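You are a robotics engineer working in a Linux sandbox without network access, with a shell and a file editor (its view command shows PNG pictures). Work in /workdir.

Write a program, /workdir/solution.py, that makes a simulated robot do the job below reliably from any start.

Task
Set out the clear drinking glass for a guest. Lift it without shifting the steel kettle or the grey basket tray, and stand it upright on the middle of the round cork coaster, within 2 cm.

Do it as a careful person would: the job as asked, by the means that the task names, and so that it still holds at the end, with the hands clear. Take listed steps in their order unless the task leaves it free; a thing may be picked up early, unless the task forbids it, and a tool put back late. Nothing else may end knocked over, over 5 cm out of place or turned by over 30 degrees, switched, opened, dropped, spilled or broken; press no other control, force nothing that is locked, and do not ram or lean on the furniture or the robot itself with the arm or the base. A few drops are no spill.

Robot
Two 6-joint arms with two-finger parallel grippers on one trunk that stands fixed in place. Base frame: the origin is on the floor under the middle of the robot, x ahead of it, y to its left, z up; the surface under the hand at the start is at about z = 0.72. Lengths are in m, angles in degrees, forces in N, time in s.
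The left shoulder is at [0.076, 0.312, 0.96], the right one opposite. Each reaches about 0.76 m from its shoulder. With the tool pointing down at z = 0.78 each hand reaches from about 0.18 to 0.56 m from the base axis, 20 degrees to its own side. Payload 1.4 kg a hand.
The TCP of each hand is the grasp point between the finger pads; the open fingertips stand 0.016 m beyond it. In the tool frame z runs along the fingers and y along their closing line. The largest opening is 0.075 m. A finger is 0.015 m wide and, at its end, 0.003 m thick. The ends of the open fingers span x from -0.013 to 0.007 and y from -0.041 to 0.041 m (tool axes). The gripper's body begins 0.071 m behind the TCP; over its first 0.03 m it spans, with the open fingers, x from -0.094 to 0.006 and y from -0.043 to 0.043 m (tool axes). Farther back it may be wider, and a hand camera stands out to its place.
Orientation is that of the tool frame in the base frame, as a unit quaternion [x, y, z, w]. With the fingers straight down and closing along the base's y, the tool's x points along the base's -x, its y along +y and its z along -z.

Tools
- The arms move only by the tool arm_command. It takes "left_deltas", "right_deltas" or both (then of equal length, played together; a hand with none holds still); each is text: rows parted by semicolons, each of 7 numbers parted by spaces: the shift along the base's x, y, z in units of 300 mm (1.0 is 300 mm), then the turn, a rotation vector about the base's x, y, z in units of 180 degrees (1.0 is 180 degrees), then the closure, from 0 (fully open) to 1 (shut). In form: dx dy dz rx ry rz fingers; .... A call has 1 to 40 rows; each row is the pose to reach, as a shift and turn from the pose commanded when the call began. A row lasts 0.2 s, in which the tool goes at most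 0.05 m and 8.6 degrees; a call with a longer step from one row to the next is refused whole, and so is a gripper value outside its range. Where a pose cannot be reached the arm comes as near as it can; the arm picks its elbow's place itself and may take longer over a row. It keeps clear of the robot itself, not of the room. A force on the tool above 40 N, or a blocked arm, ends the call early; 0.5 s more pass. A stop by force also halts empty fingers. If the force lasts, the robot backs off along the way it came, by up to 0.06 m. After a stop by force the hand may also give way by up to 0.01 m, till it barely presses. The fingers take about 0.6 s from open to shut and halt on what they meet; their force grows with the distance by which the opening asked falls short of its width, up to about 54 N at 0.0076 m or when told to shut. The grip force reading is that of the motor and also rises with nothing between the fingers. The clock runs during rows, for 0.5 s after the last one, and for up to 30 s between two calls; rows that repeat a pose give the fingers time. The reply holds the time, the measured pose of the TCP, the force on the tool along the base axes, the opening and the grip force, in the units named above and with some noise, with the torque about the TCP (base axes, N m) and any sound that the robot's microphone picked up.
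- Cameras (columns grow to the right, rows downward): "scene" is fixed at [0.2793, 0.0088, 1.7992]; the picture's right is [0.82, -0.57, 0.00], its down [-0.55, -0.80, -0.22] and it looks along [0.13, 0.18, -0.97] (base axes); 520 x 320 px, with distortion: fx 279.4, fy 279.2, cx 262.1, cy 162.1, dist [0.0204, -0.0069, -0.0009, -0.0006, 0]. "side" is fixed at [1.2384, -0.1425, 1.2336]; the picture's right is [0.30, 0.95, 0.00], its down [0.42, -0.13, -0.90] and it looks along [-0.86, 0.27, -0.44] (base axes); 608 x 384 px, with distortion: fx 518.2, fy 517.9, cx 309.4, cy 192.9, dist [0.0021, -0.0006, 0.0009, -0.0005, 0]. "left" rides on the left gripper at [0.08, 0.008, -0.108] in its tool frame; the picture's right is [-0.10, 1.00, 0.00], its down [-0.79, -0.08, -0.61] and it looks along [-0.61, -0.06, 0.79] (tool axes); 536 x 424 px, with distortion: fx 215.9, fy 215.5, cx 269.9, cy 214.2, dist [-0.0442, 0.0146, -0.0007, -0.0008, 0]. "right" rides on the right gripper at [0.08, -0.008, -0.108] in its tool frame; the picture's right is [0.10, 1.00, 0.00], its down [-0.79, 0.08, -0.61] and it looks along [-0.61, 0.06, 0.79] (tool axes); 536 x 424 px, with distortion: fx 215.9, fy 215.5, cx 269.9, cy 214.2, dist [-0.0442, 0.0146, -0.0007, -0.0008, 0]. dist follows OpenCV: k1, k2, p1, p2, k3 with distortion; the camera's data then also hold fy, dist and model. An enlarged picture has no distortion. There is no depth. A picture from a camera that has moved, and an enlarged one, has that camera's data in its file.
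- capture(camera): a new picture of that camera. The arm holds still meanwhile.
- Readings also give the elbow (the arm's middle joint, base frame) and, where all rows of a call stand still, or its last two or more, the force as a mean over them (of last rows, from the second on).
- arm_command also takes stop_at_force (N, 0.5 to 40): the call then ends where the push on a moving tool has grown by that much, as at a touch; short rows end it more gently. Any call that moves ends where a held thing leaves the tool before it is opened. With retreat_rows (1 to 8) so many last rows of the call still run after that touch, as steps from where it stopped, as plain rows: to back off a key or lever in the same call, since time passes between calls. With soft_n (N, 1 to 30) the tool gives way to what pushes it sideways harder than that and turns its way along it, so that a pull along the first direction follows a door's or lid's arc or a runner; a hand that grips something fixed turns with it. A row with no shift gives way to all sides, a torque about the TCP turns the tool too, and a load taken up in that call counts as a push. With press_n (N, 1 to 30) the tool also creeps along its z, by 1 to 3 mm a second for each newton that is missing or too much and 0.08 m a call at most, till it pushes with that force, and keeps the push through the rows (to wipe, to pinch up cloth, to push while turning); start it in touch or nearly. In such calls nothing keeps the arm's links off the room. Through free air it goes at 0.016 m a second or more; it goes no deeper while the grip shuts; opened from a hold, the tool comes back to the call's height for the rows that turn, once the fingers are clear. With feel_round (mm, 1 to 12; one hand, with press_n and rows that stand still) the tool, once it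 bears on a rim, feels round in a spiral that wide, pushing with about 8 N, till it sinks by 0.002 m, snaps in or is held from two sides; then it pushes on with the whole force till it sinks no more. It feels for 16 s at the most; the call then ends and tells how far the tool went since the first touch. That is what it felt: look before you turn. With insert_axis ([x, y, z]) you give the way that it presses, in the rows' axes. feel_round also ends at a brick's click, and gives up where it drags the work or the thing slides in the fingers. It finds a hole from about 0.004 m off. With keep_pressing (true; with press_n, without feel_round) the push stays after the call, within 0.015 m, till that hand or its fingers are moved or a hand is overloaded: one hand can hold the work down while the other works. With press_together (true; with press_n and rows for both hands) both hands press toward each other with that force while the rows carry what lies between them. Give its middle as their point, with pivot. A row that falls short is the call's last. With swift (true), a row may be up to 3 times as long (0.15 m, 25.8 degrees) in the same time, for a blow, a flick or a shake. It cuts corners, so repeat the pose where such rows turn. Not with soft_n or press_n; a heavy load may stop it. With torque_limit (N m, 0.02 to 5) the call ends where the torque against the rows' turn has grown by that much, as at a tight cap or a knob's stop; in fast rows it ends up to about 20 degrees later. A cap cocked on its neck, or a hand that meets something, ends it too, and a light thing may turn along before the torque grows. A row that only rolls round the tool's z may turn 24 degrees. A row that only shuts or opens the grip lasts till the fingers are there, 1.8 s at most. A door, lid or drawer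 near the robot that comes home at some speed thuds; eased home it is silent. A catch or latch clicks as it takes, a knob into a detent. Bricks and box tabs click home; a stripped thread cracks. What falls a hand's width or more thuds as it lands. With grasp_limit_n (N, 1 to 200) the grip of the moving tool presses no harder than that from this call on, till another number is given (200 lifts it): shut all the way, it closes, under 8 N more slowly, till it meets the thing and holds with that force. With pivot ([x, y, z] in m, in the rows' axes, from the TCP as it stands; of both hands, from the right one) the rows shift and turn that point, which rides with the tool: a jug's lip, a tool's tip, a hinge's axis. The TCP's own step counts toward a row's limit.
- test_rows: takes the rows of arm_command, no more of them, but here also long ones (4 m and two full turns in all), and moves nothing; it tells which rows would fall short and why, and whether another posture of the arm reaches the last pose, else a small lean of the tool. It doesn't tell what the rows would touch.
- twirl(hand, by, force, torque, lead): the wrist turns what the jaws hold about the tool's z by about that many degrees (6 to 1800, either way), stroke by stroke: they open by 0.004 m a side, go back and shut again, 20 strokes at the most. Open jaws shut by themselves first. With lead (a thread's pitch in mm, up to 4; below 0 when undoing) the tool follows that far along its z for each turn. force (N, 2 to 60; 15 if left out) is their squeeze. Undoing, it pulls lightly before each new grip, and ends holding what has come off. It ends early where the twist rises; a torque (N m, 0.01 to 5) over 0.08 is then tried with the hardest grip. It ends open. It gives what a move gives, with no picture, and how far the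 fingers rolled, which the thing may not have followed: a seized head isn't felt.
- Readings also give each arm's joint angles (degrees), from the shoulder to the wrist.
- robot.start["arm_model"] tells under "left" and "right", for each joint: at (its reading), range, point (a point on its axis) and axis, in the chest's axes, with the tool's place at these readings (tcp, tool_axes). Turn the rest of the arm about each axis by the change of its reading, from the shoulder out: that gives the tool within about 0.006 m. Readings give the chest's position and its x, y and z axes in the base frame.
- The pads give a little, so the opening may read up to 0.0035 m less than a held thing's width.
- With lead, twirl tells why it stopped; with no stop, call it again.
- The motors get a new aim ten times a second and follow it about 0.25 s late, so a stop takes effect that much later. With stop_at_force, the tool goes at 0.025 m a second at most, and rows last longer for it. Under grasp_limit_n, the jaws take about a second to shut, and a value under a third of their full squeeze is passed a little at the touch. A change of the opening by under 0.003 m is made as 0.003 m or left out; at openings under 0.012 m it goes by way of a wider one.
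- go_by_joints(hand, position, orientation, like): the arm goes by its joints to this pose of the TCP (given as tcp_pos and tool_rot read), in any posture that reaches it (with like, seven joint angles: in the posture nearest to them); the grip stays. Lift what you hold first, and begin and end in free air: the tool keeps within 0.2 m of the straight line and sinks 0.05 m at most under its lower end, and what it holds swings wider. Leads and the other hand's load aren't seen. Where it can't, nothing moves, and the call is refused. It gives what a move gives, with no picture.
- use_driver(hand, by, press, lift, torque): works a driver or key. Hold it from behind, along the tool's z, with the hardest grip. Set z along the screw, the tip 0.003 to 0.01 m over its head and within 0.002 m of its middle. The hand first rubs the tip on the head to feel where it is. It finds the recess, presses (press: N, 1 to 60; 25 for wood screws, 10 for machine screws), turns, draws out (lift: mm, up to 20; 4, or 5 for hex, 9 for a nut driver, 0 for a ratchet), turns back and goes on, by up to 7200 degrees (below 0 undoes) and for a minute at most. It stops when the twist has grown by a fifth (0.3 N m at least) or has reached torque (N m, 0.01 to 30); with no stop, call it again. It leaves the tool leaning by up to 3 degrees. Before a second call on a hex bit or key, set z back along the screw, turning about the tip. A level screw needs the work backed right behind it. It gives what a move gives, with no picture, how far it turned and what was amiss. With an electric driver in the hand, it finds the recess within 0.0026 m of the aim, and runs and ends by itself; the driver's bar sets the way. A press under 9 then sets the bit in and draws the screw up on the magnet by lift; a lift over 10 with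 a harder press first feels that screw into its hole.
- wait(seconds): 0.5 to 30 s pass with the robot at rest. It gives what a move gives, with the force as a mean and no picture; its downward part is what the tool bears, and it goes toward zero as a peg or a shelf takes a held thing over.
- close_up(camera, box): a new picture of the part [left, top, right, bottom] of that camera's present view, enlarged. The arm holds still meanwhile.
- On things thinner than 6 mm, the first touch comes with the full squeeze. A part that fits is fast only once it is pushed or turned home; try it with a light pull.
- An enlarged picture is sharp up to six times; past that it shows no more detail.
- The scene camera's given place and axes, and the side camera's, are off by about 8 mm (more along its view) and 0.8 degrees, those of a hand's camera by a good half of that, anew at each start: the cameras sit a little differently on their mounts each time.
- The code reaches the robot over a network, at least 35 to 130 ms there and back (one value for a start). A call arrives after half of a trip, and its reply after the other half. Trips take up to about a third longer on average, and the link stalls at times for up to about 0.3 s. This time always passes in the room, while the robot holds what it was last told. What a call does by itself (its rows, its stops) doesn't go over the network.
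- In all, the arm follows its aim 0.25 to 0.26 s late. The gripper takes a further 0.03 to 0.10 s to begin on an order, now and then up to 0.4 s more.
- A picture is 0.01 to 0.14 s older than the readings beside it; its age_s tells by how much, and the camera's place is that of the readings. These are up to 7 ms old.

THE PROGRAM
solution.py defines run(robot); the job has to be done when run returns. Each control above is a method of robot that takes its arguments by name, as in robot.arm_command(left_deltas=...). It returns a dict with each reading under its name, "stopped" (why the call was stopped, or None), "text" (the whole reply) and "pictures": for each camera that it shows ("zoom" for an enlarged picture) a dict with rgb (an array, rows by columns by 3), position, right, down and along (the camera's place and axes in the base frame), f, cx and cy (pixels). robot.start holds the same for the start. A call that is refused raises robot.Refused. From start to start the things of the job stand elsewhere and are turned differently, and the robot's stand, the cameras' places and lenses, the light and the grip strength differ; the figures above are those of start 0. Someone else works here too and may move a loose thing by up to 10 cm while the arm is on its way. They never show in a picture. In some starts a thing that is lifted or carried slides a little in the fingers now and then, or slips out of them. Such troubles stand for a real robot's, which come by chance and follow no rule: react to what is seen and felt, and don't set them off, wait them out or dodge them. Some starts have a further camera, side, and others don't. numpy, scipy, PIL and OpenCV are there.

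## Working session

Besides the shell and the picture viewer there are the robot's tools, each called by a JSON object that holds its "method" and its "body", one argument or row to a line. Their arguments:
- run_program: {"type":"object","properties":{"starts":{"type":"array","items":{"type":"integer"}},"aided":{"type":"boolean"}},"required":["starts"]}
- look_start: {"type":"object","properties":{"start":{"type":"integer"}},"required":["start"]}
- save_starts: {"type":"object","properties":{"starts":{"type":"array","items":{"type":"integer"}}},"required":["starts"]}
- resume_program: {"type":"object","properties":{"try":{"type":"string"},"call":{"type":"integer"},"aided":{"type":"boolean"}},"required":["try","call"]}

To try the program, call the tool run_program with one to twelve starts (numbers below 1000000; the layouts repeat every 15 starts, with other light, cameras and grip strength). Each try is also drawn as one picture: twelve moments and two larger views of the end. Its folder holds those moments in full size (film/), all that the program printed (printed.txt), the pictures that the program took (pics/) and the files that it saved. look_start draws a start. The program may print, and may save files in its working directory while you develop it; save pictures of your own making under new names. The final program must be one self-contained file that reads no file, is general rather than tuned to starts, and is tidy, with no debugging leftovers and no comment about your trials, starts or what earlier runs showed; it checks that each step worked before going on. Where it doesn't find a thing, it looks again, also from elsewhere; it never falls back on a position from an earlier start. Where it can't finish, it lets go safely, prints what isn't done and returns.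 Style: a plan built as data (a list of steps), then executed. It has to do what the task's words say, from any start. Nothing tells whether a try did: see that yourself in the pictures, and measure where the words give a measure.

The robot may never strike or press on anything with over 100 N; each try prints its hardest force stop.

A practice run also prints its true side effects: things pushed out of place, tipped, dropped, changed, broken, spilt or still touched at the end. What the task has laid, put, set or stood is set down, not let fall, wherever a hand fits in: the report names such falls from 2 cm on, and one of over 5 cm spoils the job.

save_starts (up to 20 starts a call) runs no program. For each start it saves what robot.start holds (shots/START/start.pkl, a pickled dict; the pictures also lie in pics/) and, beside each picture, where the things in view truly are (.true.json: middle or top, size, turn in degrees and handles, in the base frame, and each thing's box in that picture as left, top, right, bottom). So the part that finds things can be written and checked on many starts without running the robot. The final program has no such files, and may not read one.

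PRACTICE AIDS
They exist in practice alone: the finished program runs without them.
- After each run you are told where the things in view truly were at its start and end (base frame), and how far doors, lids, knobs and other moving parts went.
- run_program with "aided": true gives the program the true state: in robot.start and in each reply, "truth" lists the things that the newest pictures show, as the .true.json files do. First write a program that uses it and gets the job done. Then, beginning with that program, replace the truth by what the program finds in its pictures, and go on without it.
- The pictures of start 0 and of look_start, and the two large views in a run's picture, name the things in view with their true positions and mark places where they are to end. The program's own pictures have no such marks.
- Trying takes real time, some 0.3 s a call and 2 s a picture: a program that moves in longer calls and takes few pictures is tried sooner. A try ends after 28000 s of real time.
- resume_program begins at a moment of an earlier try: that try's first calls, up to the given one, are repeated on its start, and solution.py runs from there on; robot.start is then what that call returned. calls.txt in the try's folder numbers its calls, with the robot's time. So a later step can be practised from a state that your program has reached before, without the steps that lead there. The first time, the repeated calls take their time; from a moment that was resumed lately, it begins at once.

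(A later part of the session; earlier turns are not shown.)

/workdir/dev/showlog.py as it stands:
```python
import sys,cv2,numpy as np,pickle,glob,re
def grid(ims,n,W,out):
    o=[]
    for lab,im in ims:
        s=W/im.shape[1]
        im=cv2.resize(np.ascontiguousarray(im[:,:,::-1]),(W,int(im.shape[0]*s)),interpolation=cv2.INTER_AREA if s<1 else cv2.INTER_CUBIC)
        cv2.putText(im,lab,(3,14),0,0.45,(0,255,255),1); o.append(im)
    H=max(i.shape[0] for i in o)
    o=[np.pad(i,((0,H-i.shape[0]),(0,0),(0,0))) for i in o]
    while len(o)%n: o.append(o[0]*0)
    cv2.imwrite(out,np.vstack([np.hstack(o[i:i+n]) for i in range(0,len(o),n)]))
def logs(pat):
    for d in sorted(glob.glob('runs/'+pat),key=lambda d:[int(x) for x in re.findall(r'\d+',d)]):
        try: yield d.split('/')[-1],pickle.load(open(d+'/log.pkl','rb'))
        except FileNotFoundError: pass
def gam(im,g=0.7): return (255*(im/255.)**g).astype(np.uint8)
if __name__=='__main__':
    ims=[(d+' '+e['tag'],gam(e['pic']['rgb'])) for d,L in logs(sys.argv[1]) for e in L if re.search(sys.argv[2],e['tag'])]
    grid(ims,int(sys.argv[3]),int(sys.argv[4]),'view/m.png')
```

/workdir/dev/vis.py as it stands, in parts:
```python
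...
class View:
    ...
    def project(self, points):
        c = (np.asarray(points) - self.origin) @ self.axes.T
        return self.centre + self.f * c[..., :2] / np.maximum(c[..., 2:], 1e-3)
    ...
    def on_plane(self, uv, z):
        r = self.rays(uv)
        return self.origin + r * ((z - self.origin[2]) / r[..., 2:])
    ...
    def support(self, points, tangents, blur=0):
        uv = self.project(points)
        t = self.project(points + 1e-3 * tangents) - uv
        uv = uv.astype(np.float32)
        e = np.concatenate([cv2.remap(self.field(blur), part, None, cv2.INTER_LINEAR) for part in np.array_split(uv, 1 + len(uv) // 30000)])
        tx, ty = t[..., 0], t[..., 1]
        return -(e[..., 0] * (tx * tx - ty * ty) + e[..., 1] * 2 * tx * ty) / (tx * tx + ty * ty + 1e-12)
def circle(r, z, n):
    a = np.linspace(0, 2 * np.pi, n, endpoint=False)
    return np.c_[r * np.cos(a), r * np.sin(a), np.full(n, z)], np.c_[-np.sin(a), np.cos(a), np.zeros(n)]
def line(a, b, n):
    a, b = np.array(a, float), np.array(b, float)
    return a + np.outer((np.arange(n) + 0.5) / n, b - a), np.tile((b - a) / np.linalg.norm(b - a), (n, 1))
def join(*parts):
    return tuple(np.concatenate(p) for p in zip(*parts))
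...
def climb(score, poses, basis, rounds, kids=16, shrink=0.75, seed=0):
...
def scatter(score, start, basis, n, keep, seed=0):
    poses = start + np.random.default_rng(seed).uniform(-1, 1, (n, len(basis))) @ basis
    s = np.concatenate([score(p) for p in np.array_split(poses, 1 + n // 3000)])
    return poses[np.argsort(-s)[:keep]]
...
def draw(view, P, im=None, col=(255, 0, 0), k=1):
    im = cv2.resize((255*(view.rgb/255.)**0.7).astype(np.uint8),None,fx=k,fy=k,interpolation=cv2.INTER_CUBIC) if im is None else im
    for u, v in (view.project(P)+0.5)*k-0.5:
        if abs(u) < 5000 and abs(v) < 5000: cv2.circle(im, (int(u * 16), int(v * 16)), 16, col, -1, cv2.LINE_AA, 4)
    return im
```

View /workdir/view/m.png

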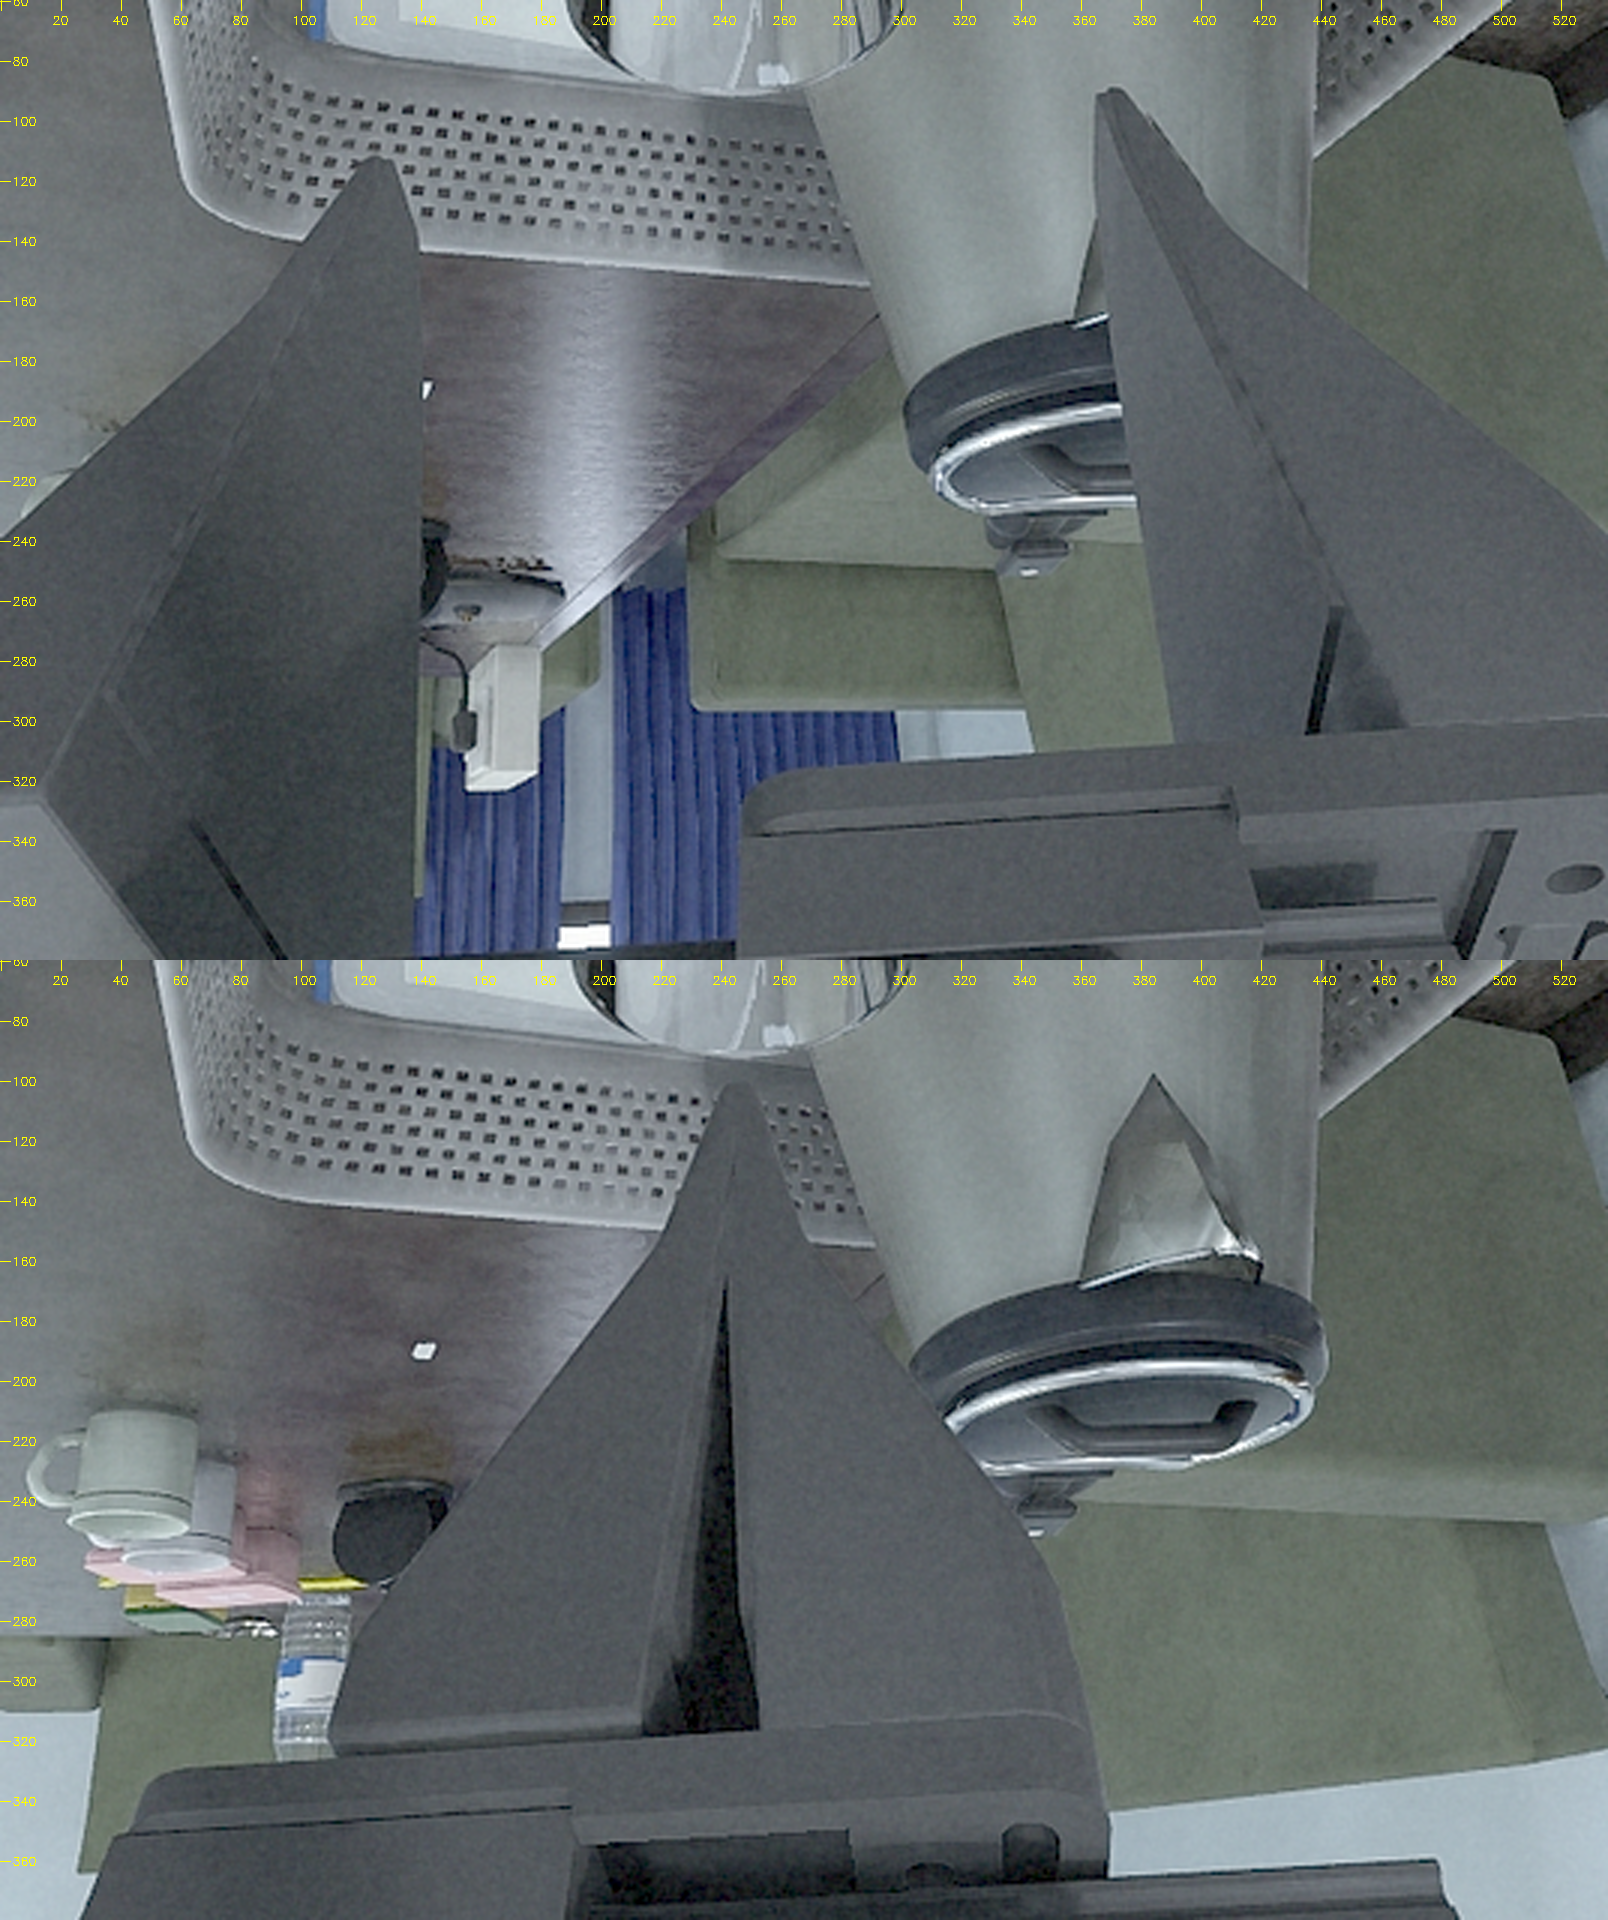

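```bash
cd /workdir; cat > dev/t4.py <<'E'
import sys,time; sys.path.insert(0,'dev')
from vis import *; from showlog import *
from scipy.optimize import least_squares
def toolview(e,h):
    v=View(e['pic']); R=Rotation.from_quat(e['state'][h+'_tool_rot']).as_matrix(); p=np.array(e['state'][h+'_tcp_pos'])
    v.origin=R.T@(v.origin-p); v.axes=v.axes@R; v.w=e['state'][h+'_width']; return v
D={}
for d,L in logs('006_*'):
    h='right' if d.endswith('t6') else 'left'
    D[d]=[toolview(e,h) for e in L if re.match(r'f|[12]:zoom',e['tag'])]
    print(d,[(np.round(v.origin,4).tolist(),np.round(v.axes[2],3).tolist()) for v in D[d][:1]])
vo,vs=D['006_start1'][:2]
pk=lambda x,y:np.array([(x-1)/3,(y-1)/3+60])
obs={'A':[(-1,.0375,pk(417,700)),(1,.0375,pk(1160,640))],'B':[(-1,.0375,pk(419,245)),(1,.0375,pk(1094,190))],'C':[(-1,.0375,pk(390,157)),(1,.0375,pk(1098,94))],
'D':[(-1,.0375,pk(366,158)),(1,.0375,pk(1120,88)),(-1,0,pk(725,125)),(1,0,pk(750,123))],'E':[(-1,.0375,pk(252,312)),(1,.0375,pk(1232,235)),(-1,0,pk(660,285)),(1,0,pk(800,270))],
'F':[(1,.0375,pk(1608,535)),(1,0,pk(1020,565))]}
def res(x):
    r=[]; V=x[3:].reshape(-1,3)
    for P,(k,os) in zip(V,obs.items()):
        for s,w,uv in os: r+=list(vo.project(np.array([P[0],s*(P[1]+w),P[2]])-x[:3])-uv)
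    return np.r_[r,x[0]*1000,x[2]*1000,V[1:3,1]*5000,(V[0,1]-.001)*5000]
s=least_squares(res,np.zeros(21)); print(np.round(s.x.reshape(-1,3)*1000,1),np.round(s.fun,1))
V=s.x[3:].reshape(-1,3)
def outline(V,w,shut=False):
    parts=[]
    for s in (-1,1):
        Q=(V+[0,w/2,0])*[1,s,1]
        for i,n in enumerate((20,8,2,14,16)):
            if shut and i<2: continue
            parts.append(line(Q[i],Q[i+1],n))
    return join(*parts)
def sc(vs,V,poses,b):
    t=0
    rot=Rotation.from_rotvec(poses[:,3:]).as_matrix()
    for v in vs:
        P,T=outline(V,v.w,v.w<0.01)
        t=t+v.support((P-v.origin-poses[:,None,:3])@rot+v.origin,T@rot,b).mean(1)
    return t/len(vs)-0.002*((poses[:,3:]/0.007)**2).sum(1)-0.001*((poses[:,:3]/0.004)**2).sum(1)
C={}
for d,vs in D.items():
    p=scatter(lambda p:sc(vs,V,p,5),np.zeros(6),np.diag([.008]*3+[0]*3),3000,10)
    p,s=climb(lambda p:sc(vs,V,p,2),p,np.diag([.001]*3+[.002]*3),12,shrink=.85)
    C[d]=p[0]
for it in range(7):
    b=[2,1.5,1,1,.6,.6,.6][it]
    for d,vs in D.items():
        p,s=climb(lambda p:sc(vs,V,p,b),C[d][None],np.diag([.0005]*3+[.002]*3),20,kids=40,shrink=.87); C[d]=p[0]
    m=np.mean([c[:3] for c in C.values()],0)*[1,0,1]
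    for d in C: C[d][:3]-=m
    V=V-m
    def f(x):
        W=x.reshape(-1,3)/1000
        return -np.mean([sc(vs,W,C[d][None],b)[0] for d,vs in D.items()])+0.001*np.sum((x-V.ravel()*1000)**2)*.1
    r=minimize(f,V.ravel()*1000,method='BFGS',options=dict(eps=0.05,maxiter=10)); V=r.x.reshape(-1,3)/1000
    print(it,r.fun)
print(np.round(V,4).tolist())
for d in C: print(d,np.round(C[d][:3]*1000,1),np.round(np.degrees(C[d][3:]),2))
pickle.dump((V,C),open('dev/fing.pkl','wb'))
ims=[]
for d,vs in list(D.items())[3:9]:
    v=vs[0];P,T=outline(V,v.w); rot=Rotation.from_rotvec(C[d][3:]).as_matrix()
    ims.append((d,draw(v,(P-v.origin-C[d][:3])@rot+v.origin)))
grid(ims,3,600,'view/m.png')
E
time python3 dev/t4.py
```

```text
006_start0 [([0.0791, 0.008, -0.1077], [-0.61, -0.056, 0.79])]
006_start1 [([0.0793, 0.0068, -0.1081], [-0.609, -0.059, 0.791])]
006_start2 [([0.0791, 0.0085, -0.1082], [-0.611, -0.058, 0.79])]
006_start3 [([0.0791, 0.0078, -0.1078], [-0.61, -0.061, 0.79])]
006_start4 [([0.0798, 0.0066, -0.1088], [-0.608, -0.056, 0.792])]
006_start5 [([0.0797, 0.0085, -0.1087], [-0.61, -0.06, 0.79])]
006_start6 [([0.0801, -0.0083, -0.109], [-0.609, 0.057, 0.791])]
006_start7 [([0.0794, 0.0086, -0.1084], [-0.609, -0.061, 0.791])]
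006_start8 [([0.0785, 0.0065, -0.1075], [-0.614, -0.062, 0.787])]
006_start9 [([0.0792, 0.0067, -0.1081], [-0.609, -0.058, 0.791])]
006_start10 [([0.0785, 0.0069, -0.1077], [-0.61, -0.059, 0.79])]
006_start11 [([0.0788, 0.0062, -0.1082], [-0.609, -0.059, 0.791])]
[[ -0.    6.8  -0. ]
 [-37.8   1.  -16.2]
 [ -5.9  -0.1  20.2]
 [  5.8  -0.1  20.1]
 [  7.9   1.3  16.9]
 [  6.4   6.4  -7.3]
 [  8.5  21.1 -45.6]] [-0.5 -2.2 -0.5  2.2  0.5 -0.   1.1 -0.1  0.4 -0.4  1.   0.3  0.  -0.8
  0.2  0.9 -0.1 -0.1 -0.1 -0.1 -0.5  0.7 -1.1  0.5 -0.4 -1.1  0.3  0.1
 -0.1 -1.5  0.1  1.5 -0.  -0.  -0.4 -0.3  0.2]
0 -0.27577727638359445
1 -0.32183397762555244
2 -0.37204556438040526
3 -0.37215826191651386
4 -0.4085915375097142
5 -0.4086156877555139
6 -0.4086156877555139
[[-0.0388, 0.0007, -0.019], [-0.0069, -0.0003, 0.0173], [0.0047, -0.0003, 0.0172], [0.0067, 0.0013, 0.0139], [0.0061, 0.006, -0.0102], [0.0074, 0.0208, -0.0484]]
006_start0 [ 1.5 -1.1  2.1] [ 0.09 -0.12  0.27]
006_start1 [-0.7  5.5 -2.4] [-0.54 -0.27 -0.06]
006_start2 [ 2.6  3.4 -6.7] [-0.33  0.21 -0.44]
006_start3 [ 0.  -3.3 -0.6] [0.07 0.14 0.16]
006_start4 [-6.4 -0.1  5.8] [-0.29 -0.13  0.2 ]
006_start5 [-3.1  0.7  7.3] [-0.49  0.13  0.32]
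006_start6 [  4.1   8.1 -10.4] [-0.21 -0.3   0.06]
006_start7 [ 0.8 -1.9  2.5] [-0.12 -0.09 -0.24]
006_start8 [-2.6 -1.6  4.2] [-0.08  0.02 -0.18]
006_start9 [0.9 1.3 3.6] [-0.36 -0.33 -0.21]
006_start10 [ 4.1 -3.3 -0.7] [-0.2   0.04 -0.45]
006_start11 [-1.2 -0.7 -4.6] [ 0.15 -0.   -0.12]
real	0m52.148s
user	0m51.519s
sys	0m0.828s
```

View /workdir/view/m.png

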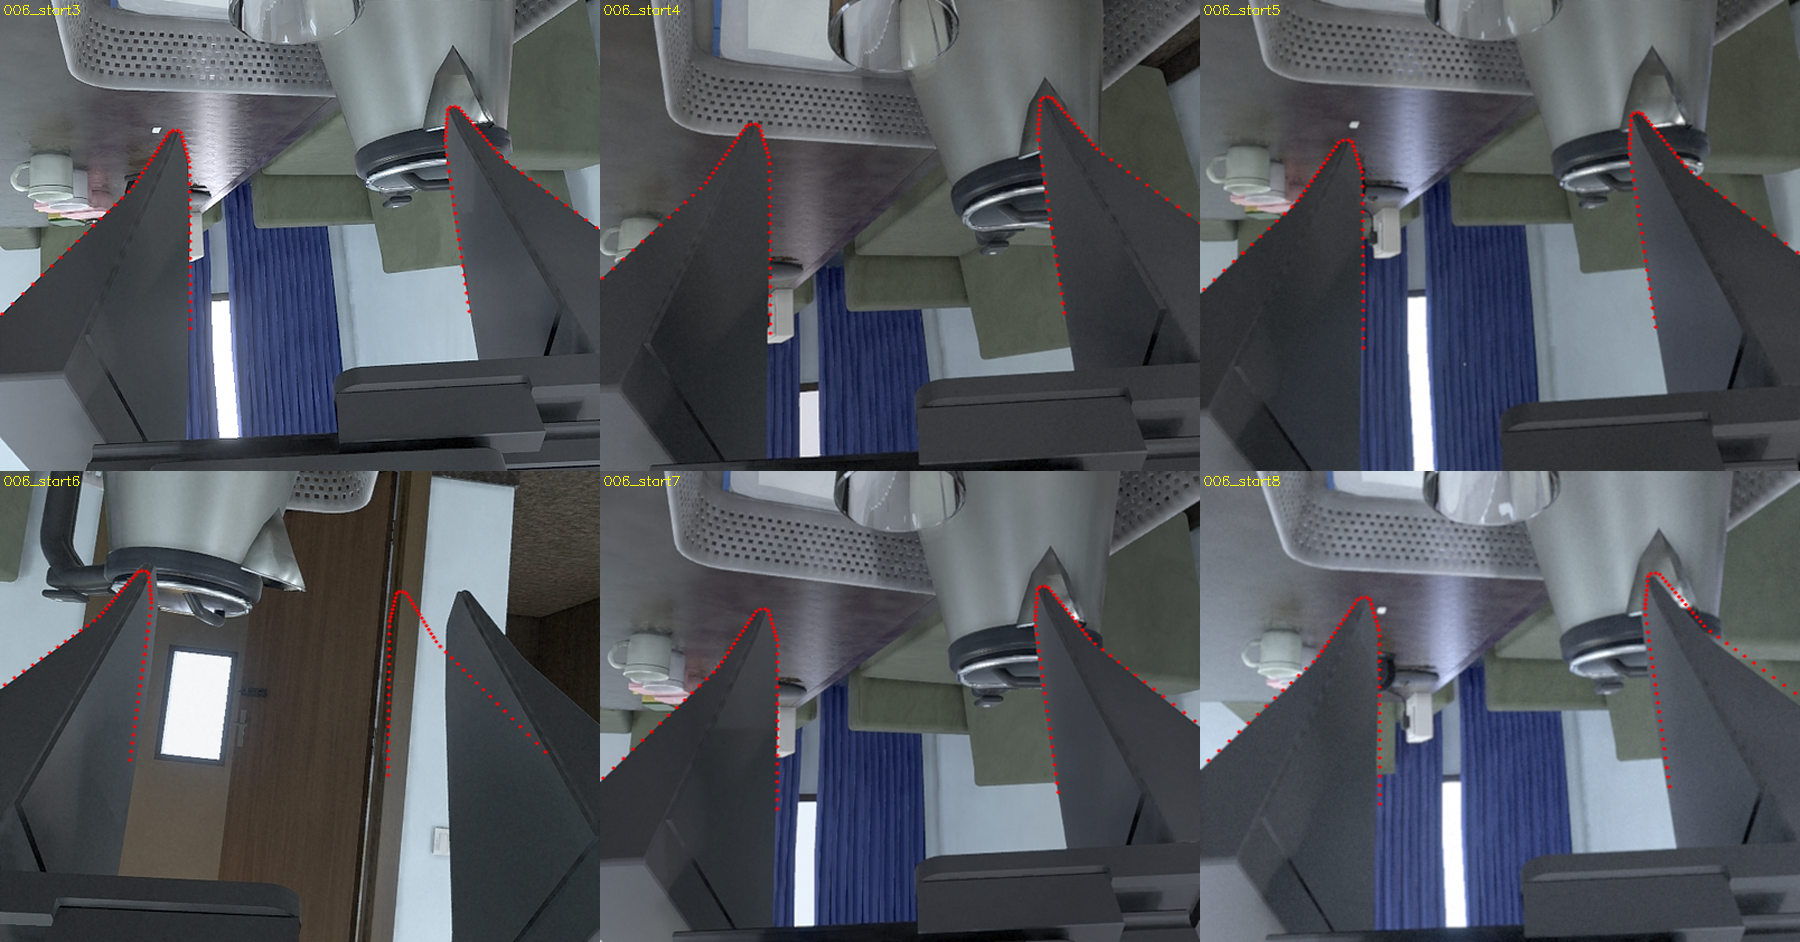

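```bash
cd /workdir; python3 - <<'E'
import pickle,numpy as np
from scipy.spatial.transform import Rotation
for s in range(8):
    d=pickle.load(open(f'shots/{s}/start.pkl','rb'))
    for h in ('left','right'):
        R=Rotation.from_quat(d[h+'_tool_rot']).as_matrix(); p=d['pictures'][h]
        print(s,h,np.round(R.T@(p['position']-d[h+'_tcp_pos']),4),np.round(R.T@p['along'],3),np.round(R.T@p['right'],3),p['f'],p['cx'],p['cy'])
E
python3 - <<'E'
s=open('/workdir/dev/t4.py').read()
s=s.replace("""    v=View(e['pic']); R=Rotation.from_quat(e['state'][h+'_tool_rot']).as_matrix(); p=np.array(e['state'][h+'_tcp_pos'])
    v.origin=R.T@(v.origin-p); v.axes=v.axes@R; v.w=e['state'][h+'_width']; return v""","""    v=View(e['pic']); d0=pickle.load(open('shots/%s/start.pkl'%d.split('start')[1],'rb')); R=Rotation.from_quat(d0[h+'_tool_rot']).as_matrix(); p=np.array(d0[h+'_tcp_pos'])
    v0=View(d0['pictures'][h])
    v.origin=R.T@(v0.origin-p); v.axes=v0.axes@R; v.w=e['state'][h+'_width']; return v""")
s=s.replace("    print(d,[(np.round(v.origin","    #print(d,[(np.round(v.origin")
s=s.replace("np.diag([.008]*3+[0]*3),3000,10)","np.c_[np.diag([.012,.012,.022])@vs[0].axes,np.zeros((3,3))],8000,30)").replace("sc(vs,V,p,5)","sc(vs,V,p,3)").replace("V=s.x[3:].reshape(-1,3)","V=pickle.load(open('dev/fing.pkl','rb'))[0]").replace("/0.004)**2","/0.008)**2")
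s=s.replace("print(d,np.round(C[d][:3]*1000,1),","print(d,np.round(D[d][0].axes@C[d][:3]*1000,1),np.round(sc(D[d],V,C[d][None],.6),3),")
open('/workdir/dev/t4.py','w').write(s)
E
python3 dev/t4.py | tail -14
```

```text
0 left [ 0.0789  0.0075 -0.1085] [-0.609 -0.06   0.791] [-0.098  0.995  0.   ] 215.9 269.9 214.2
0 right [ 0.0788 -0.0076 -0.1087] [-0.611  0.06   0.789] [0.099 0.995 0.001] 215.9 269.9 214.2
1 left [ 0.0803  0.0072 -0.1084] [-0.609 -0.059  0.791] [-0.097  0.995 -0.001] 215.9 269.9 214.2
1 right [ 0.0794 -0.0091 -0.1085] [-0.608  0.062  0.791] [ 0.098  0.995 -0.002] 215.9 269.9 214.2
2 left [ 0.0793  0.0088 -0.1082] [-0.61  -0.062  0.79 ] [-0.098  0.995  0.002] 215.9 269.9 214.2
2 right [ 0.0807 -0.0067 -0.1091] [-0.609  0.058  0.791] [0.096 0.995 0.001] 215.9 269.9 214.2
3 left [ 0.0792  0.0074 -0.1083] [-0.61  -0.059  0.79 ] [-0.097  0.995 -0.   ] 215.9 269.9 214.2
3 right [ 0.0788 -0.0077 -0.1084] [-0.61   0.059  0.79 ] [0.097 0.995 0.   ] 215.9 269.9 214.2
4 left [ 0.0804  0.0072 -0.1084] [-0.609 -0.057  0.791] [-0.095  0.996 -0.002] 215.9 269.9 214.2
4 right [ 0.0798 -0.0089 -0.1087] [-0.608  0.061  0.791] [ 0.099  0.995 -0.   ] 215.9 269.9 214.2
5 left [ 0.0803  0.0084 -0.1086] [-0.61  -0.058  0.79 ] [-0.097  0.995 -0.001] 215.9 269.9 214.2
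5 right [ 0.0811 -0.0073 -0.1088] [-0.61   0.061  0.79 ] [ 0.099  0.995 -0.001] 215.9 269.9 214.2
6 left [ 0.0805  0.0077 -0.1085] [-0.608 -0.059  0.791] [-0.099  0.995 -0.001] 215.9 269.9 214.2
6 right [ 0.081  -0.0085 -0.1085] [-0.609  0.061  0.791] [ 0.096  0.995 -0.003] 215.9 269.9 214.2
7 left [ 0.0801  0.0089 -0.1084] [-0.609 -0.06   0.791] [-0.097  0.995  0.001] 215.9 269.9 214.2
7 right [ 0.0808 -0.0069 -0.1087] [-0.608  0.058  0.791] [0.098 0.995 0.002] 215.9 269.9 214.2
6 -0.46773269822726443
[[-0.0368, 0.0008, -0.0212], [-0.005, -0.0004, 0.015], [0.0066, -0.0004, 0.0149], [0.0086, 0.0013, 0.0118], [0.008, 0.006, -0.0125], [0.0091, 0.0209, -0.0505]]
006_start0 [-1.4 -2.3 -1.4] [0.42] [ 0.15 -0.06  0.04]
006_start1 [ 5.7  2.  -4. ] [0.476] [-0.48 -0.29  0.17]
006_start2 [ 3.4  1.8 -9.8] [0.498] [-0.29  0.19 -0.33]
006_start3 [-3.5  0.4 -2.7] [0.521] [-0.08  0.2   0.12]
006_start4 [-0.4  2.1  5.7] [0.44] [-0.42 -0.07  0.19]
006_start5 [ 0.7 -1.8  4.9] [0.426] [-0.55  0.11  0.25]
006_start6 [-0.4  1.5 15.6] [0.486] [ 0.22 -0.3   0.25]
006_start7 [-2.5 -1.6 -1.4] [0.458] [-0.22 -0.02 -0.22]
006_start8 [-0.8 -0.3  2.9] [0.483] [ 0.12  0.03 -0.07]
006_start9 [ 1.9 -2.9 -0.1] [0.474] [-0.17 -0.26 -0.04]
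006_start10 [-3.4 -2.7 -4.5] [0.434] [-0.19  0.01 -0.34]
006_start11 [-1.3  3.9 -5.2] [0.496] [ 0.09  0.07 -0.2 ]
```

View /workdir/view/m.png

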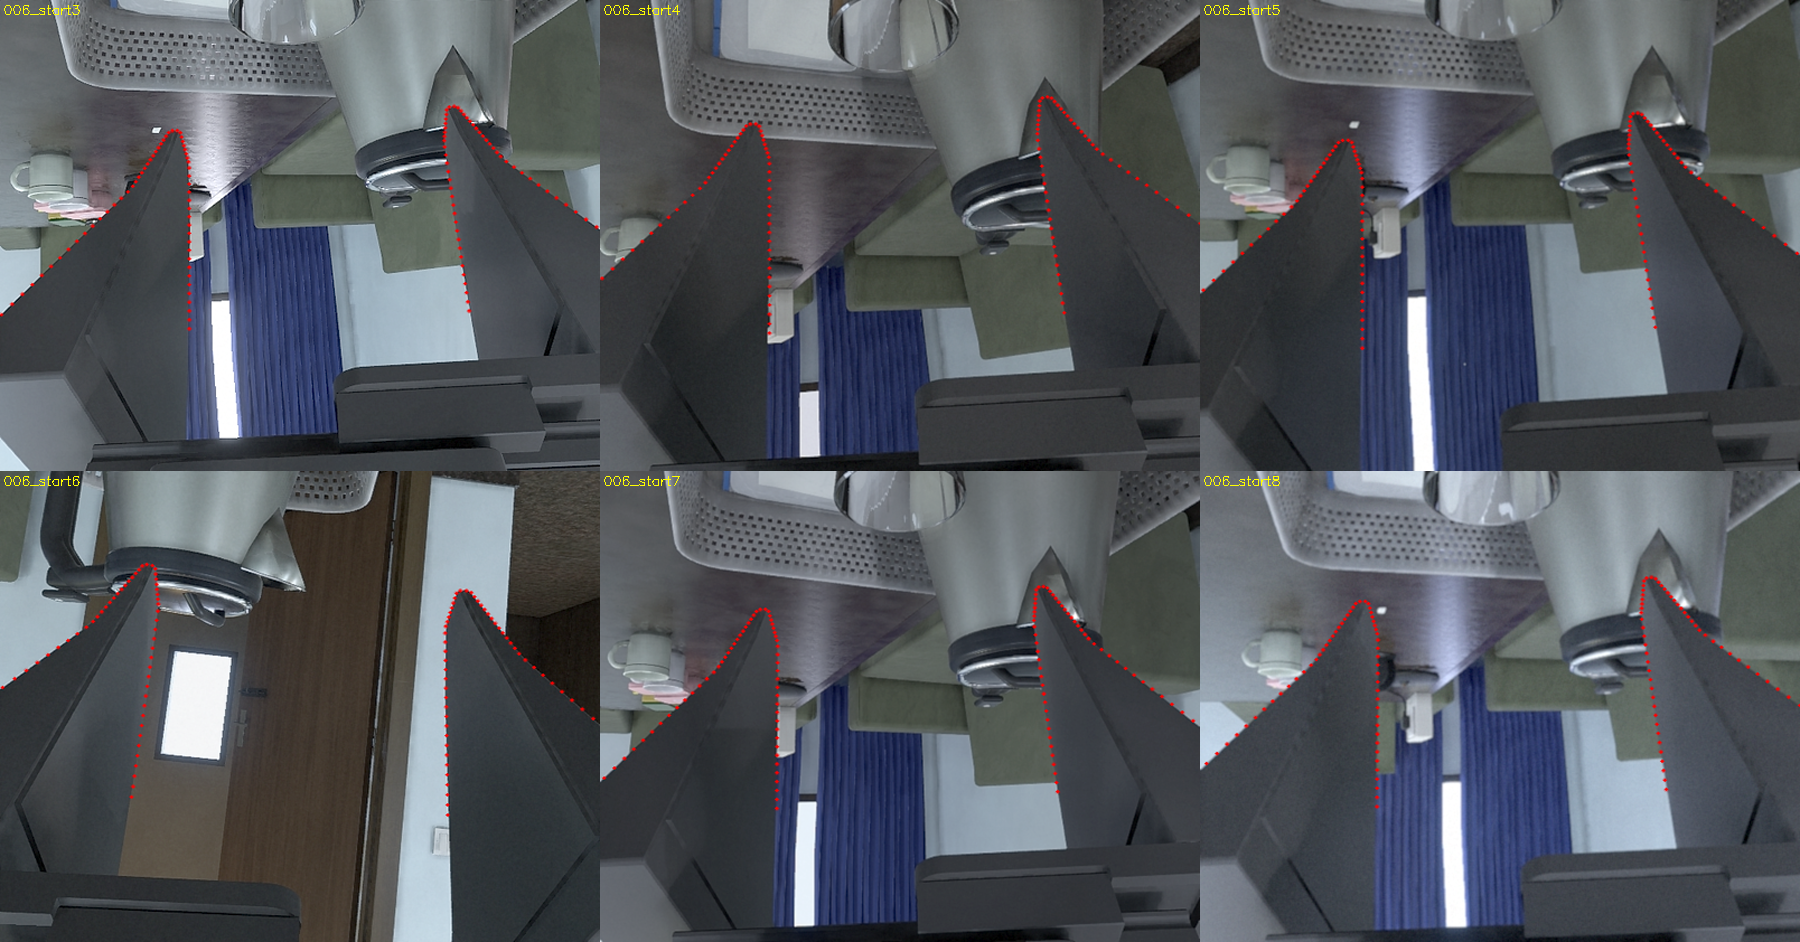

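```bash
cd /workdir; python3 - <<'E'
import sys; sys.path.insert(0,'dev')
from showlog import *
ims=[]
for d,L in logs('006_*'):
    e=[e for e in L if e['tag']=='park:zoom_scene'][0]; ims.append((d+' f=%d'%e['pic']['f'],gam(e['pic']['rgb'])))
grid(ims,3,520,'view/m.png')
E
```

```text
(no output)
```

View /workdir/view/m.png

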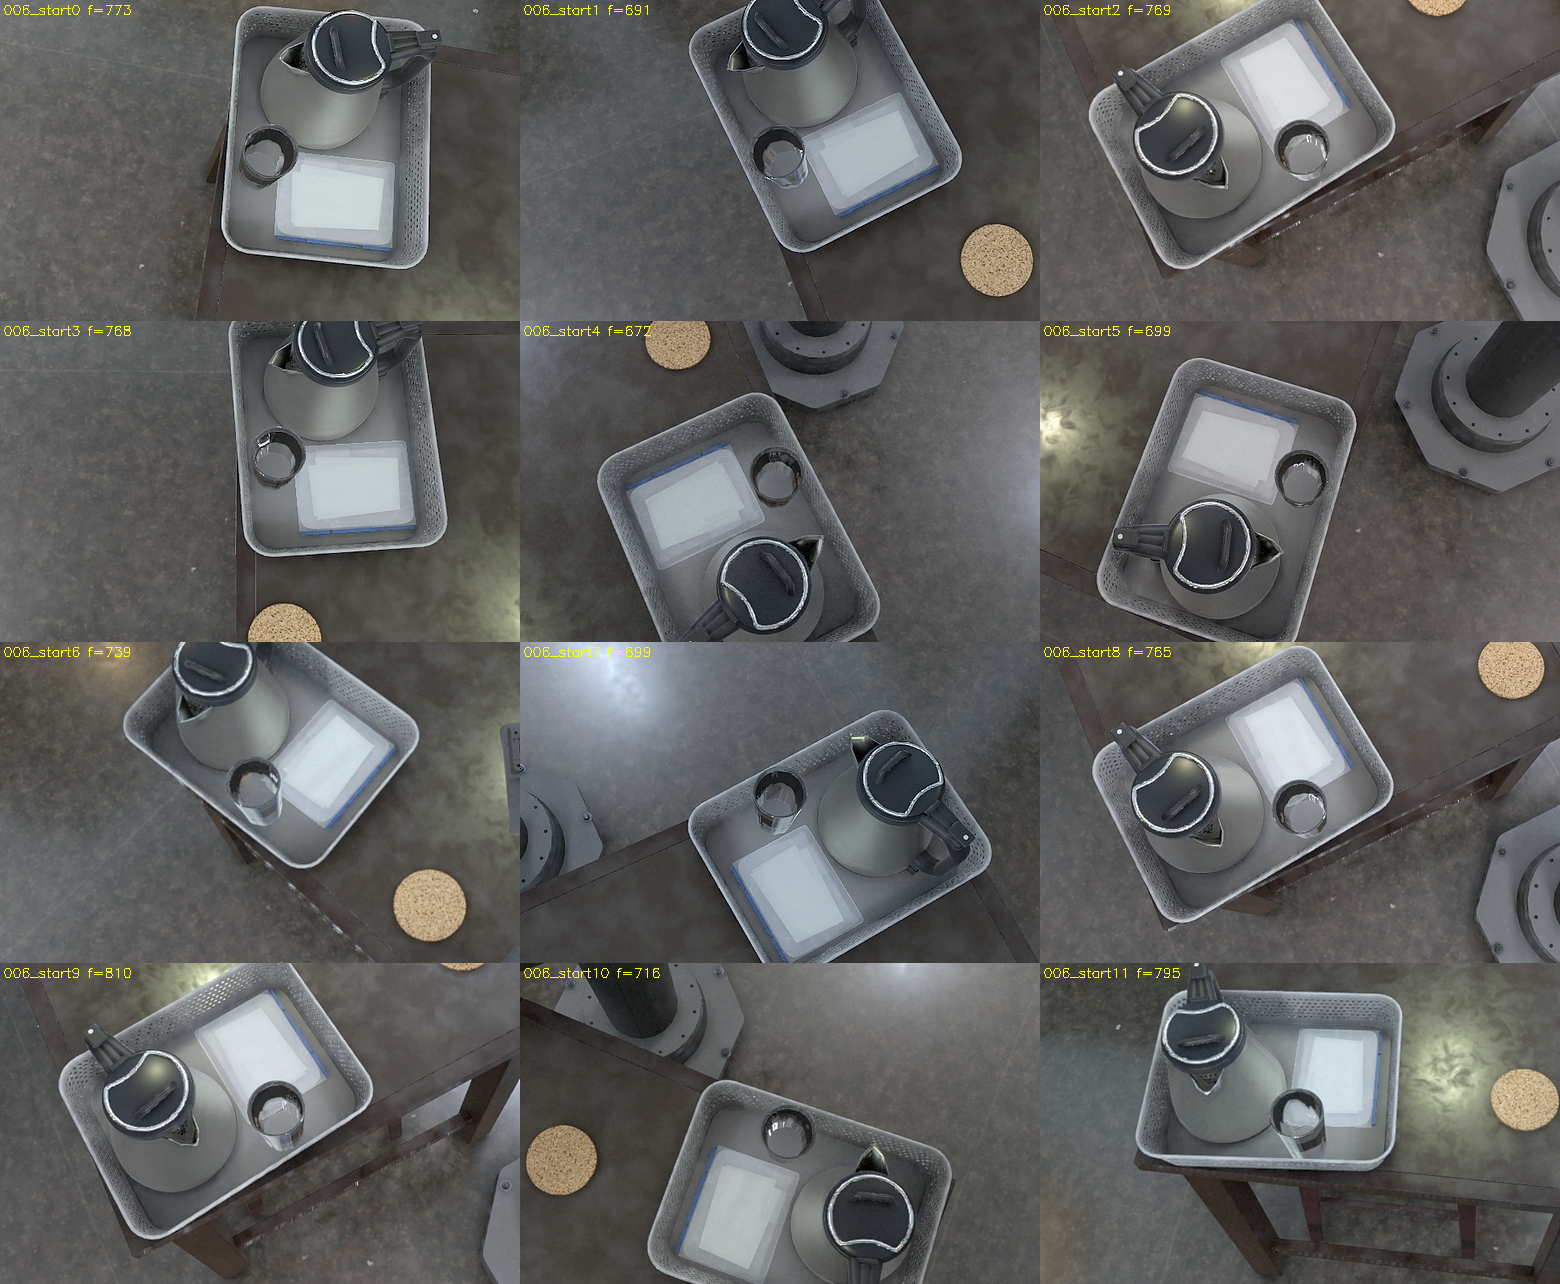

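```bash
cd /workdir; cat >> dev/vis.py <<'E'
TABLE=0.72
def rounded_box(half_x, half_y, r, n):
    parts=[]
    for s in (-1,1):
        parts += [line([s*half_x, r-half_y,0],[s*half_x,half_y-r,0],n), line([r-half_x,s*half_y,0],[half_x-r,s*half_y,0],n)]
    p,t=circle(r,0,2*n+2)
    p=Rotation.from_euler('z',np.pi/(2*n+2)).apply(p); t=Rotation.from_euler('z',np.pi/(2*n+2)).apply(t)
    return join(*parts,(p+np.sign(p)*[half_x-r,half_y-r,0],t))
def placed(model, poses):
    rot=Rotation.from_euler('z',poses[:,3]).as_matrix().transpose(0,2,1)
    return model[0]@rot+poses[:,None,:3], model[1]@rot
def find_tray(v,r=0.04):
    coarse,fine=rounded_box(.1355,.176,r,7),rounded_box(.1355,.176,r,21)
    p=scatter(lambda p:v.support(*placed(coarse,p),3).mean(1),np.array([.55,0,TABLE+.066,0]),np.diag([.4,.7,0,np.pi/2]),150000,60)
    p,s=climb(lambda p:v.support(*placed(fine,p),1.5).mean(1),p,np.diag([.008,.008,.008,.05]),10,shrink=.85)
    p,s=climb(lambda p:v.support(*placed(fine,p),.6).mean(1),p,np.diag([.002,.002,.004,.01]),10,shrink=.85)
    far=np.linalg.norm(p[:,:2]-p[0,:2],axis=1)>.05
    return p[0],s[0],(s[far].max() if far.any() else 0)
def cork(v):
    rgb=cv2.GaussianBlur(v.rgb.astype(np.float32),(0,0),1.2)
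    r,g,b=rgb.transpose(2,0,1)
    return (r-b)/(r+b+20)
E
cat > dev/t5.py <<'E'
import sys,time,json; sys.path.insert(0,'dev')
from vis import *; from showlog import *
for s in range(40):
    d=pickle.load(open(f'shots/{s}/start.pkl','rb')); v=View(d['pictures']['scene'])
    T={o['name']:o for f in glob.glob(f'shots/{s}/pics/*.true.json') for o in json.load(open(f))['things'] if 'centre' in o}
    g=T['drinking glass']; a=np.radians(g['yaw']-6); tr=np.array(g['centre'][:2])+np.array([[np.cos(a),-np.sin(a)],[np.sin(a),np.cos(a)]])@[.0835,.0487]
    t0=time.time(); p,sc,s2=find_tray(v)
    c=np.array(T['coaster']['centre']); uv=v.project(c).astype(int)
    k=cork(v); m=(k>0.15).astype(np.uint8); n,lab,st,cen=cv2.connectedComponentsWithStats(m)
    bl=[(st[i,4],np.round(v.on_plane(cen[i],.726)-c,3)[:2].tolist(),np.median(v.rgb[lab==i],0).astype(int).tolist()) for i in range(1,n) if st[i,4]>100]
    print(s,np.round((p[:2]-tr)*1000),round(p[2],3),round((np.degrees(p[3]-a)+90)%180-90,1),round(sc,2),round(s2,2),round(time.time()-t0,1),[(int(a),b,c) for a,b,c in bl])
E
python3 dev/t5.py
```

```text
0 [-5. -1.] 0.806 0.7 0.71 0.38 0.9 [(333, [0.124, 0.921], [86, 76, 60]), (2115, [0.442, 0.501], [74, 64, 49]), (703, [0.0, 0.003], [146, 119, 84])]
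1 [-2. -7.] 0.807 -0.1 0.75 0.33 1.1 [(1129, [0.395, 0.452], [80, 68, 53]), (962, [-0.002, -0.005], [136, 113, 82])]
2 [ -3. -14.] 0.804 0.5 0.77 0.36 1.1 [(1168, [0.001, -0.018], [184, 143, 101]), (140, [-0.121, 0.172], [19, 12, 9])]
3 [25.  4.] 0.819 0.0 0.69 0 1.0 [(395, [0.679, 1.057], [27, 22, 15]), (452, [1.102, 0.588], [33, 27, 17]), (112, [-0.075, 1.809], [16, 13, 9]), (800, [0.585, 0.434], [82, 70, 54]), (535, [0.031, 0.009], [146, 118, 84])]
4 [ 3. -9.] 0.807 0.6 0.79 0.34 1.0 [(537, [0.0, -0.009], [124, 101, 74])]
5 [ 0. -1.] 0.793 0.1 0.8 0.37 1.0 [(2802, [-0.857, -0.063], [11, 3, 4]), (1097, [-0.376, 0.049], [11, 5, 5]), (683, [-0.001, 0.003], [171, 134, 95])]
6 [ 0. -1.] 0.812 -0.0 0.5 0.34 1.0 [(626, [0.634, 0.02], [94, 81, 63]), (913, [0.709, 0.525], [98, 85, 68]), (880, [0.011, -0.001], [154, 126, 92])]
7 [-6. -1.] 0.775 -0.3 0.8 0.35 1.0 [(1004, [0.541, 0.384], [96, 85, 65]), (1773, [-0.008, 0.003], [159, 136, 103])]
8 [-11.  11.] 0.797 -0.3 0.74 0.34 1.0 [(1103, [-0.011, 0.018], [188, 152, 112]), (412, [-0.513, 0.027], [16, 8, 7]), (597, [0.588, 0.684], [88, 74, 59])]
9 [-21. -22.] 0.803 0.1 0.77 0.39 1.0 [(830, [-0.02, -0.027], [178, 145, 105]), (375, [0.189, 0.5], [35, 27, 22])]
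10 [21. -3.] 0.807 0.7 0.77 0 1.1 [(166, [-0.616, -0.08], [10, 4, 4]), (1285, [0.019, -0.001], [148, 119, 81])]
11 [-9.  2.] 0.79 0.1 0.72 0.42 1.1 [(1005, [-0.008, 0.009], [174, 148, 108]), (2311, [0.292, 0.714], [97, 85, 65])]
12 [-13.   5.] 0.794 0.8 0.74 0.39 1.0 [(386, [0.324, 0.49], [98, 88, 67]), (885, [-0.009, 0.006], [140, 121, 89])]
13 [ -9. -19.] 0.777 -0.4 0.78 0.37 1.0 [(355, [-0.568, -0.414], [11, 4, 4]), (745, [-0.009, -0.01], [161, 139, 104])]
14 [-3. 11.] 0.793 0.9 0.72 0.32 1.0 [(947, [0.002, 0.014], [162, 135, 99]), (633, [0.032, 0.506], [24, 18, 14])]
15 [-5. 15.] 0.797 0.5 0.8 0.32 1.0 [(1310, [-0.003, 0.018], [174, 141, 100]), (446, [0.571, 0.614], [83, 72, 57])]
16 [-2. -2.] 0.784 0.5 0.83 0.39 1.0 [(910, [-0.453, 0.002], [10, 4, 4]), (879, [0.002, 0.008], [164, 134, 97])]
17 [-8.  4.] 0.811 1.0 0.73 0.39 1.0 [(994, [0.926, 0.786], [32, 26, 16]), (7259, [0.429, 0.753], [64, 54, 42]), (768, [0.003, -0.001], [157, 126, 88]), (202, [0.076, 0.41], [17, 13, 10]), (1350, [0.045, 1.062], [93, 80, 63]), (1461, [-0.644, -0.302], [10, 4, 4])]
18 [-13.   3.] 0.802 0.9 0.82 0.4 1.0 [(717, [-0.013, 0.002], [127, 108, 78])]
19 [-6.  1.] 0.81 0.6 0.74 0 1.0 [(615, [-0.005, 0.002], [126, 102, 71]), (405, [0.325, 0.942], [73, 64, 50]), (380, [0.622, 0.504], [63, 54, 42])]
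20 [0. 3.] 0.796 0.5 0.76 0.37 1.0 [(117, [-0.904, -0.029], [8, 3, 2]), (637, [0.002, 0.008], [139, 111, 79]), (2354, [0.532, 0.651], [61, 51, 39])]
21 [-12.  18.] 0.787 1.4 0.55 0.35 1.0 [(468, [0.575, 0.366], [65, 58, 44]), (821, [0.555, -0.151], [69, 62, 46]), (1354, [-0.019, 0.009], [112, 90, 61])]
22 [ 1. -4.] 0.781 1.2 0.8 0.4 1.0 [(792, [0.006, 0.001], [125, 101, 72])]
23 [-14.   4.] 0.801 -0.7 0.71 0 1.0 [(390, [0.568, 1.174], [39, 34, 22]), (262, [1.005, -0.522], [36, 34, 15]), (1244, [0.464, 0.623], [64, 56, 42]), (136, [0.851, -0.559], [28, 26, 13]), (715, [-0.012, 0.012], [127, 105, 71])]
24 [-7. -7.] 0.808 -0.1 0.72 0.38 1.0 [(1014, [-0.003, -0.005], [155, 128, 91]), (2874, [0.345, 0.72], [82, 72, 55]), (116, [0.182, 0.468], [26, 20, 16]), (227, [0.093, 0.453], [26, 19, 15])]
25 [  2. -11.] 0.809 0.4 0.8 0 1.0 [(460, [-0.78, -0.187], [10, 4, 4]), (121, [-0.691, -0.1], [10, 5, 4]), (941, [0.003, -0.012], [141, 119, 89]), (2475, [0.6, 0.523], [87, 75, 58])]
26 [  2. -11.] 0.786 0.9 0.82 0.35 1.1 [(290, [-0.736, -0.107], [14, 6, 7]), (112, [-0.644, -0.15], [11, 3, 5]), (918, [0.009, -0.004], [170, 141, 104])]
27 [-4.  3.] 0.776 0.7 0.78 0.37 1.0 [(1324, [-0.001, 0.011], [167, 144, 103])]
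28 [-3. -3.] 0.813 0.3 0.69 0.39 1.0 [(661, [0.005, -0.005], [152, 126, 88]), (242, [-0.506, -0.317], [12, 5, 4]), (481, [-0.639, -0.252], [12, 3, 4]), (1210, [-0.56, 0.036], [13, 7, 6]), (472, [0.182, 0.467], [25, 18, 14]), (184, [-0.714, -0.117], [11, 3, 4]), (1013, [0.514, 0.888], [81, 70, 54])]
29 [ -4. -12.] 0.797 0.3 0.78 0.3 1.0 [(748, [-0.87, -0.104], [9, 3, 3]), (237, [0.531, 1.12], [37, 31, 22]), (725, [-0.004, -0.008], [141, 116, 83]), (2441, [0.616, 0.607], [67, 58, 44])]
30 [-14.  24.] 0.803 0.6 0.73 0.39 1.0 [(1130, [-0.008, 0.021], [167, 143, 103]), (1178, [0.321, 0.674], [104, 93, 70]), (102, [0.151, 0.401], [29, 22, 18])]
31 [-11.   3.] 0.805 0.1 0.76 0.36 1.0 [(987, [-0.009, 0.0], [164, 146, 109])]
32 [ -0. -21.] 0.806 0.8 0.75 0 1.0 [(291, [0.947, 0.668], [24, 20, 12]), (1398, [0.507, 0.573], [69, 60, 46]), (691, [0.013, -0.02], [126, 104, 75])]
33 [-11.  -7.] 0.79 -0.2 0.79 0.31 1.0 [(1066, [-0.576, -0.492], [9, 4, 3]), (447, [-0.28, -0.291], [9, 4, 4]), (795, [-0.009, -0.001], [146, 119, 85]), (164, [0.648, 0.367], [74, 65, 51])]
34 [3. 6.] 0.816 -0.4 0.75 0.36 1.1 [(2379, [0.463, 0.598], [95, 82, 62]), (1289, [0.004, 0.01], [171, 142, 101])]
35 [-11.   6.] 0.789 -0.3 0.67 0.35 1.1 [(912, [-0.014, 0.013], [172, 145, 105])]
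36 [  6. -11.] 0.8 -0.2 0.81 0 1.1 [(1581, [0.763, -0.2], [83, 72, 56]), (1706, [0.009, -0.006], [139, 114, 81])]
37 [ 1. 11.] 0.806 0.8 0.71 0.41 1.1 [(1039, [0.67, 0.378], [82, 72, 56]), (1075, [0.001, 0.019], [154, 130, 94])]
38 [-20.  14.] 0.821 1.0 0.69 0.41 1.1 [(736, [0.578, 1.231], [29, 23, 15]), (214, [1.037, -0.509], [68, 70, 27]), (137, [0.885, -0.551], [46, 47, 20]), (384, [0.378, 0.601], [87, 77, 58]), (755, [-0.005, 0.013], [138, 118, 84])]
39 [12. -1.] 0.787 -0.2 0.71 0.38 1.2 [(940, [0.003, -0.002], [146, 126, 93]), (1519, [0.417, 0.779], [80, 70, 54]), (135, [-0.57, 0.056], [9, 4, 3])]
```

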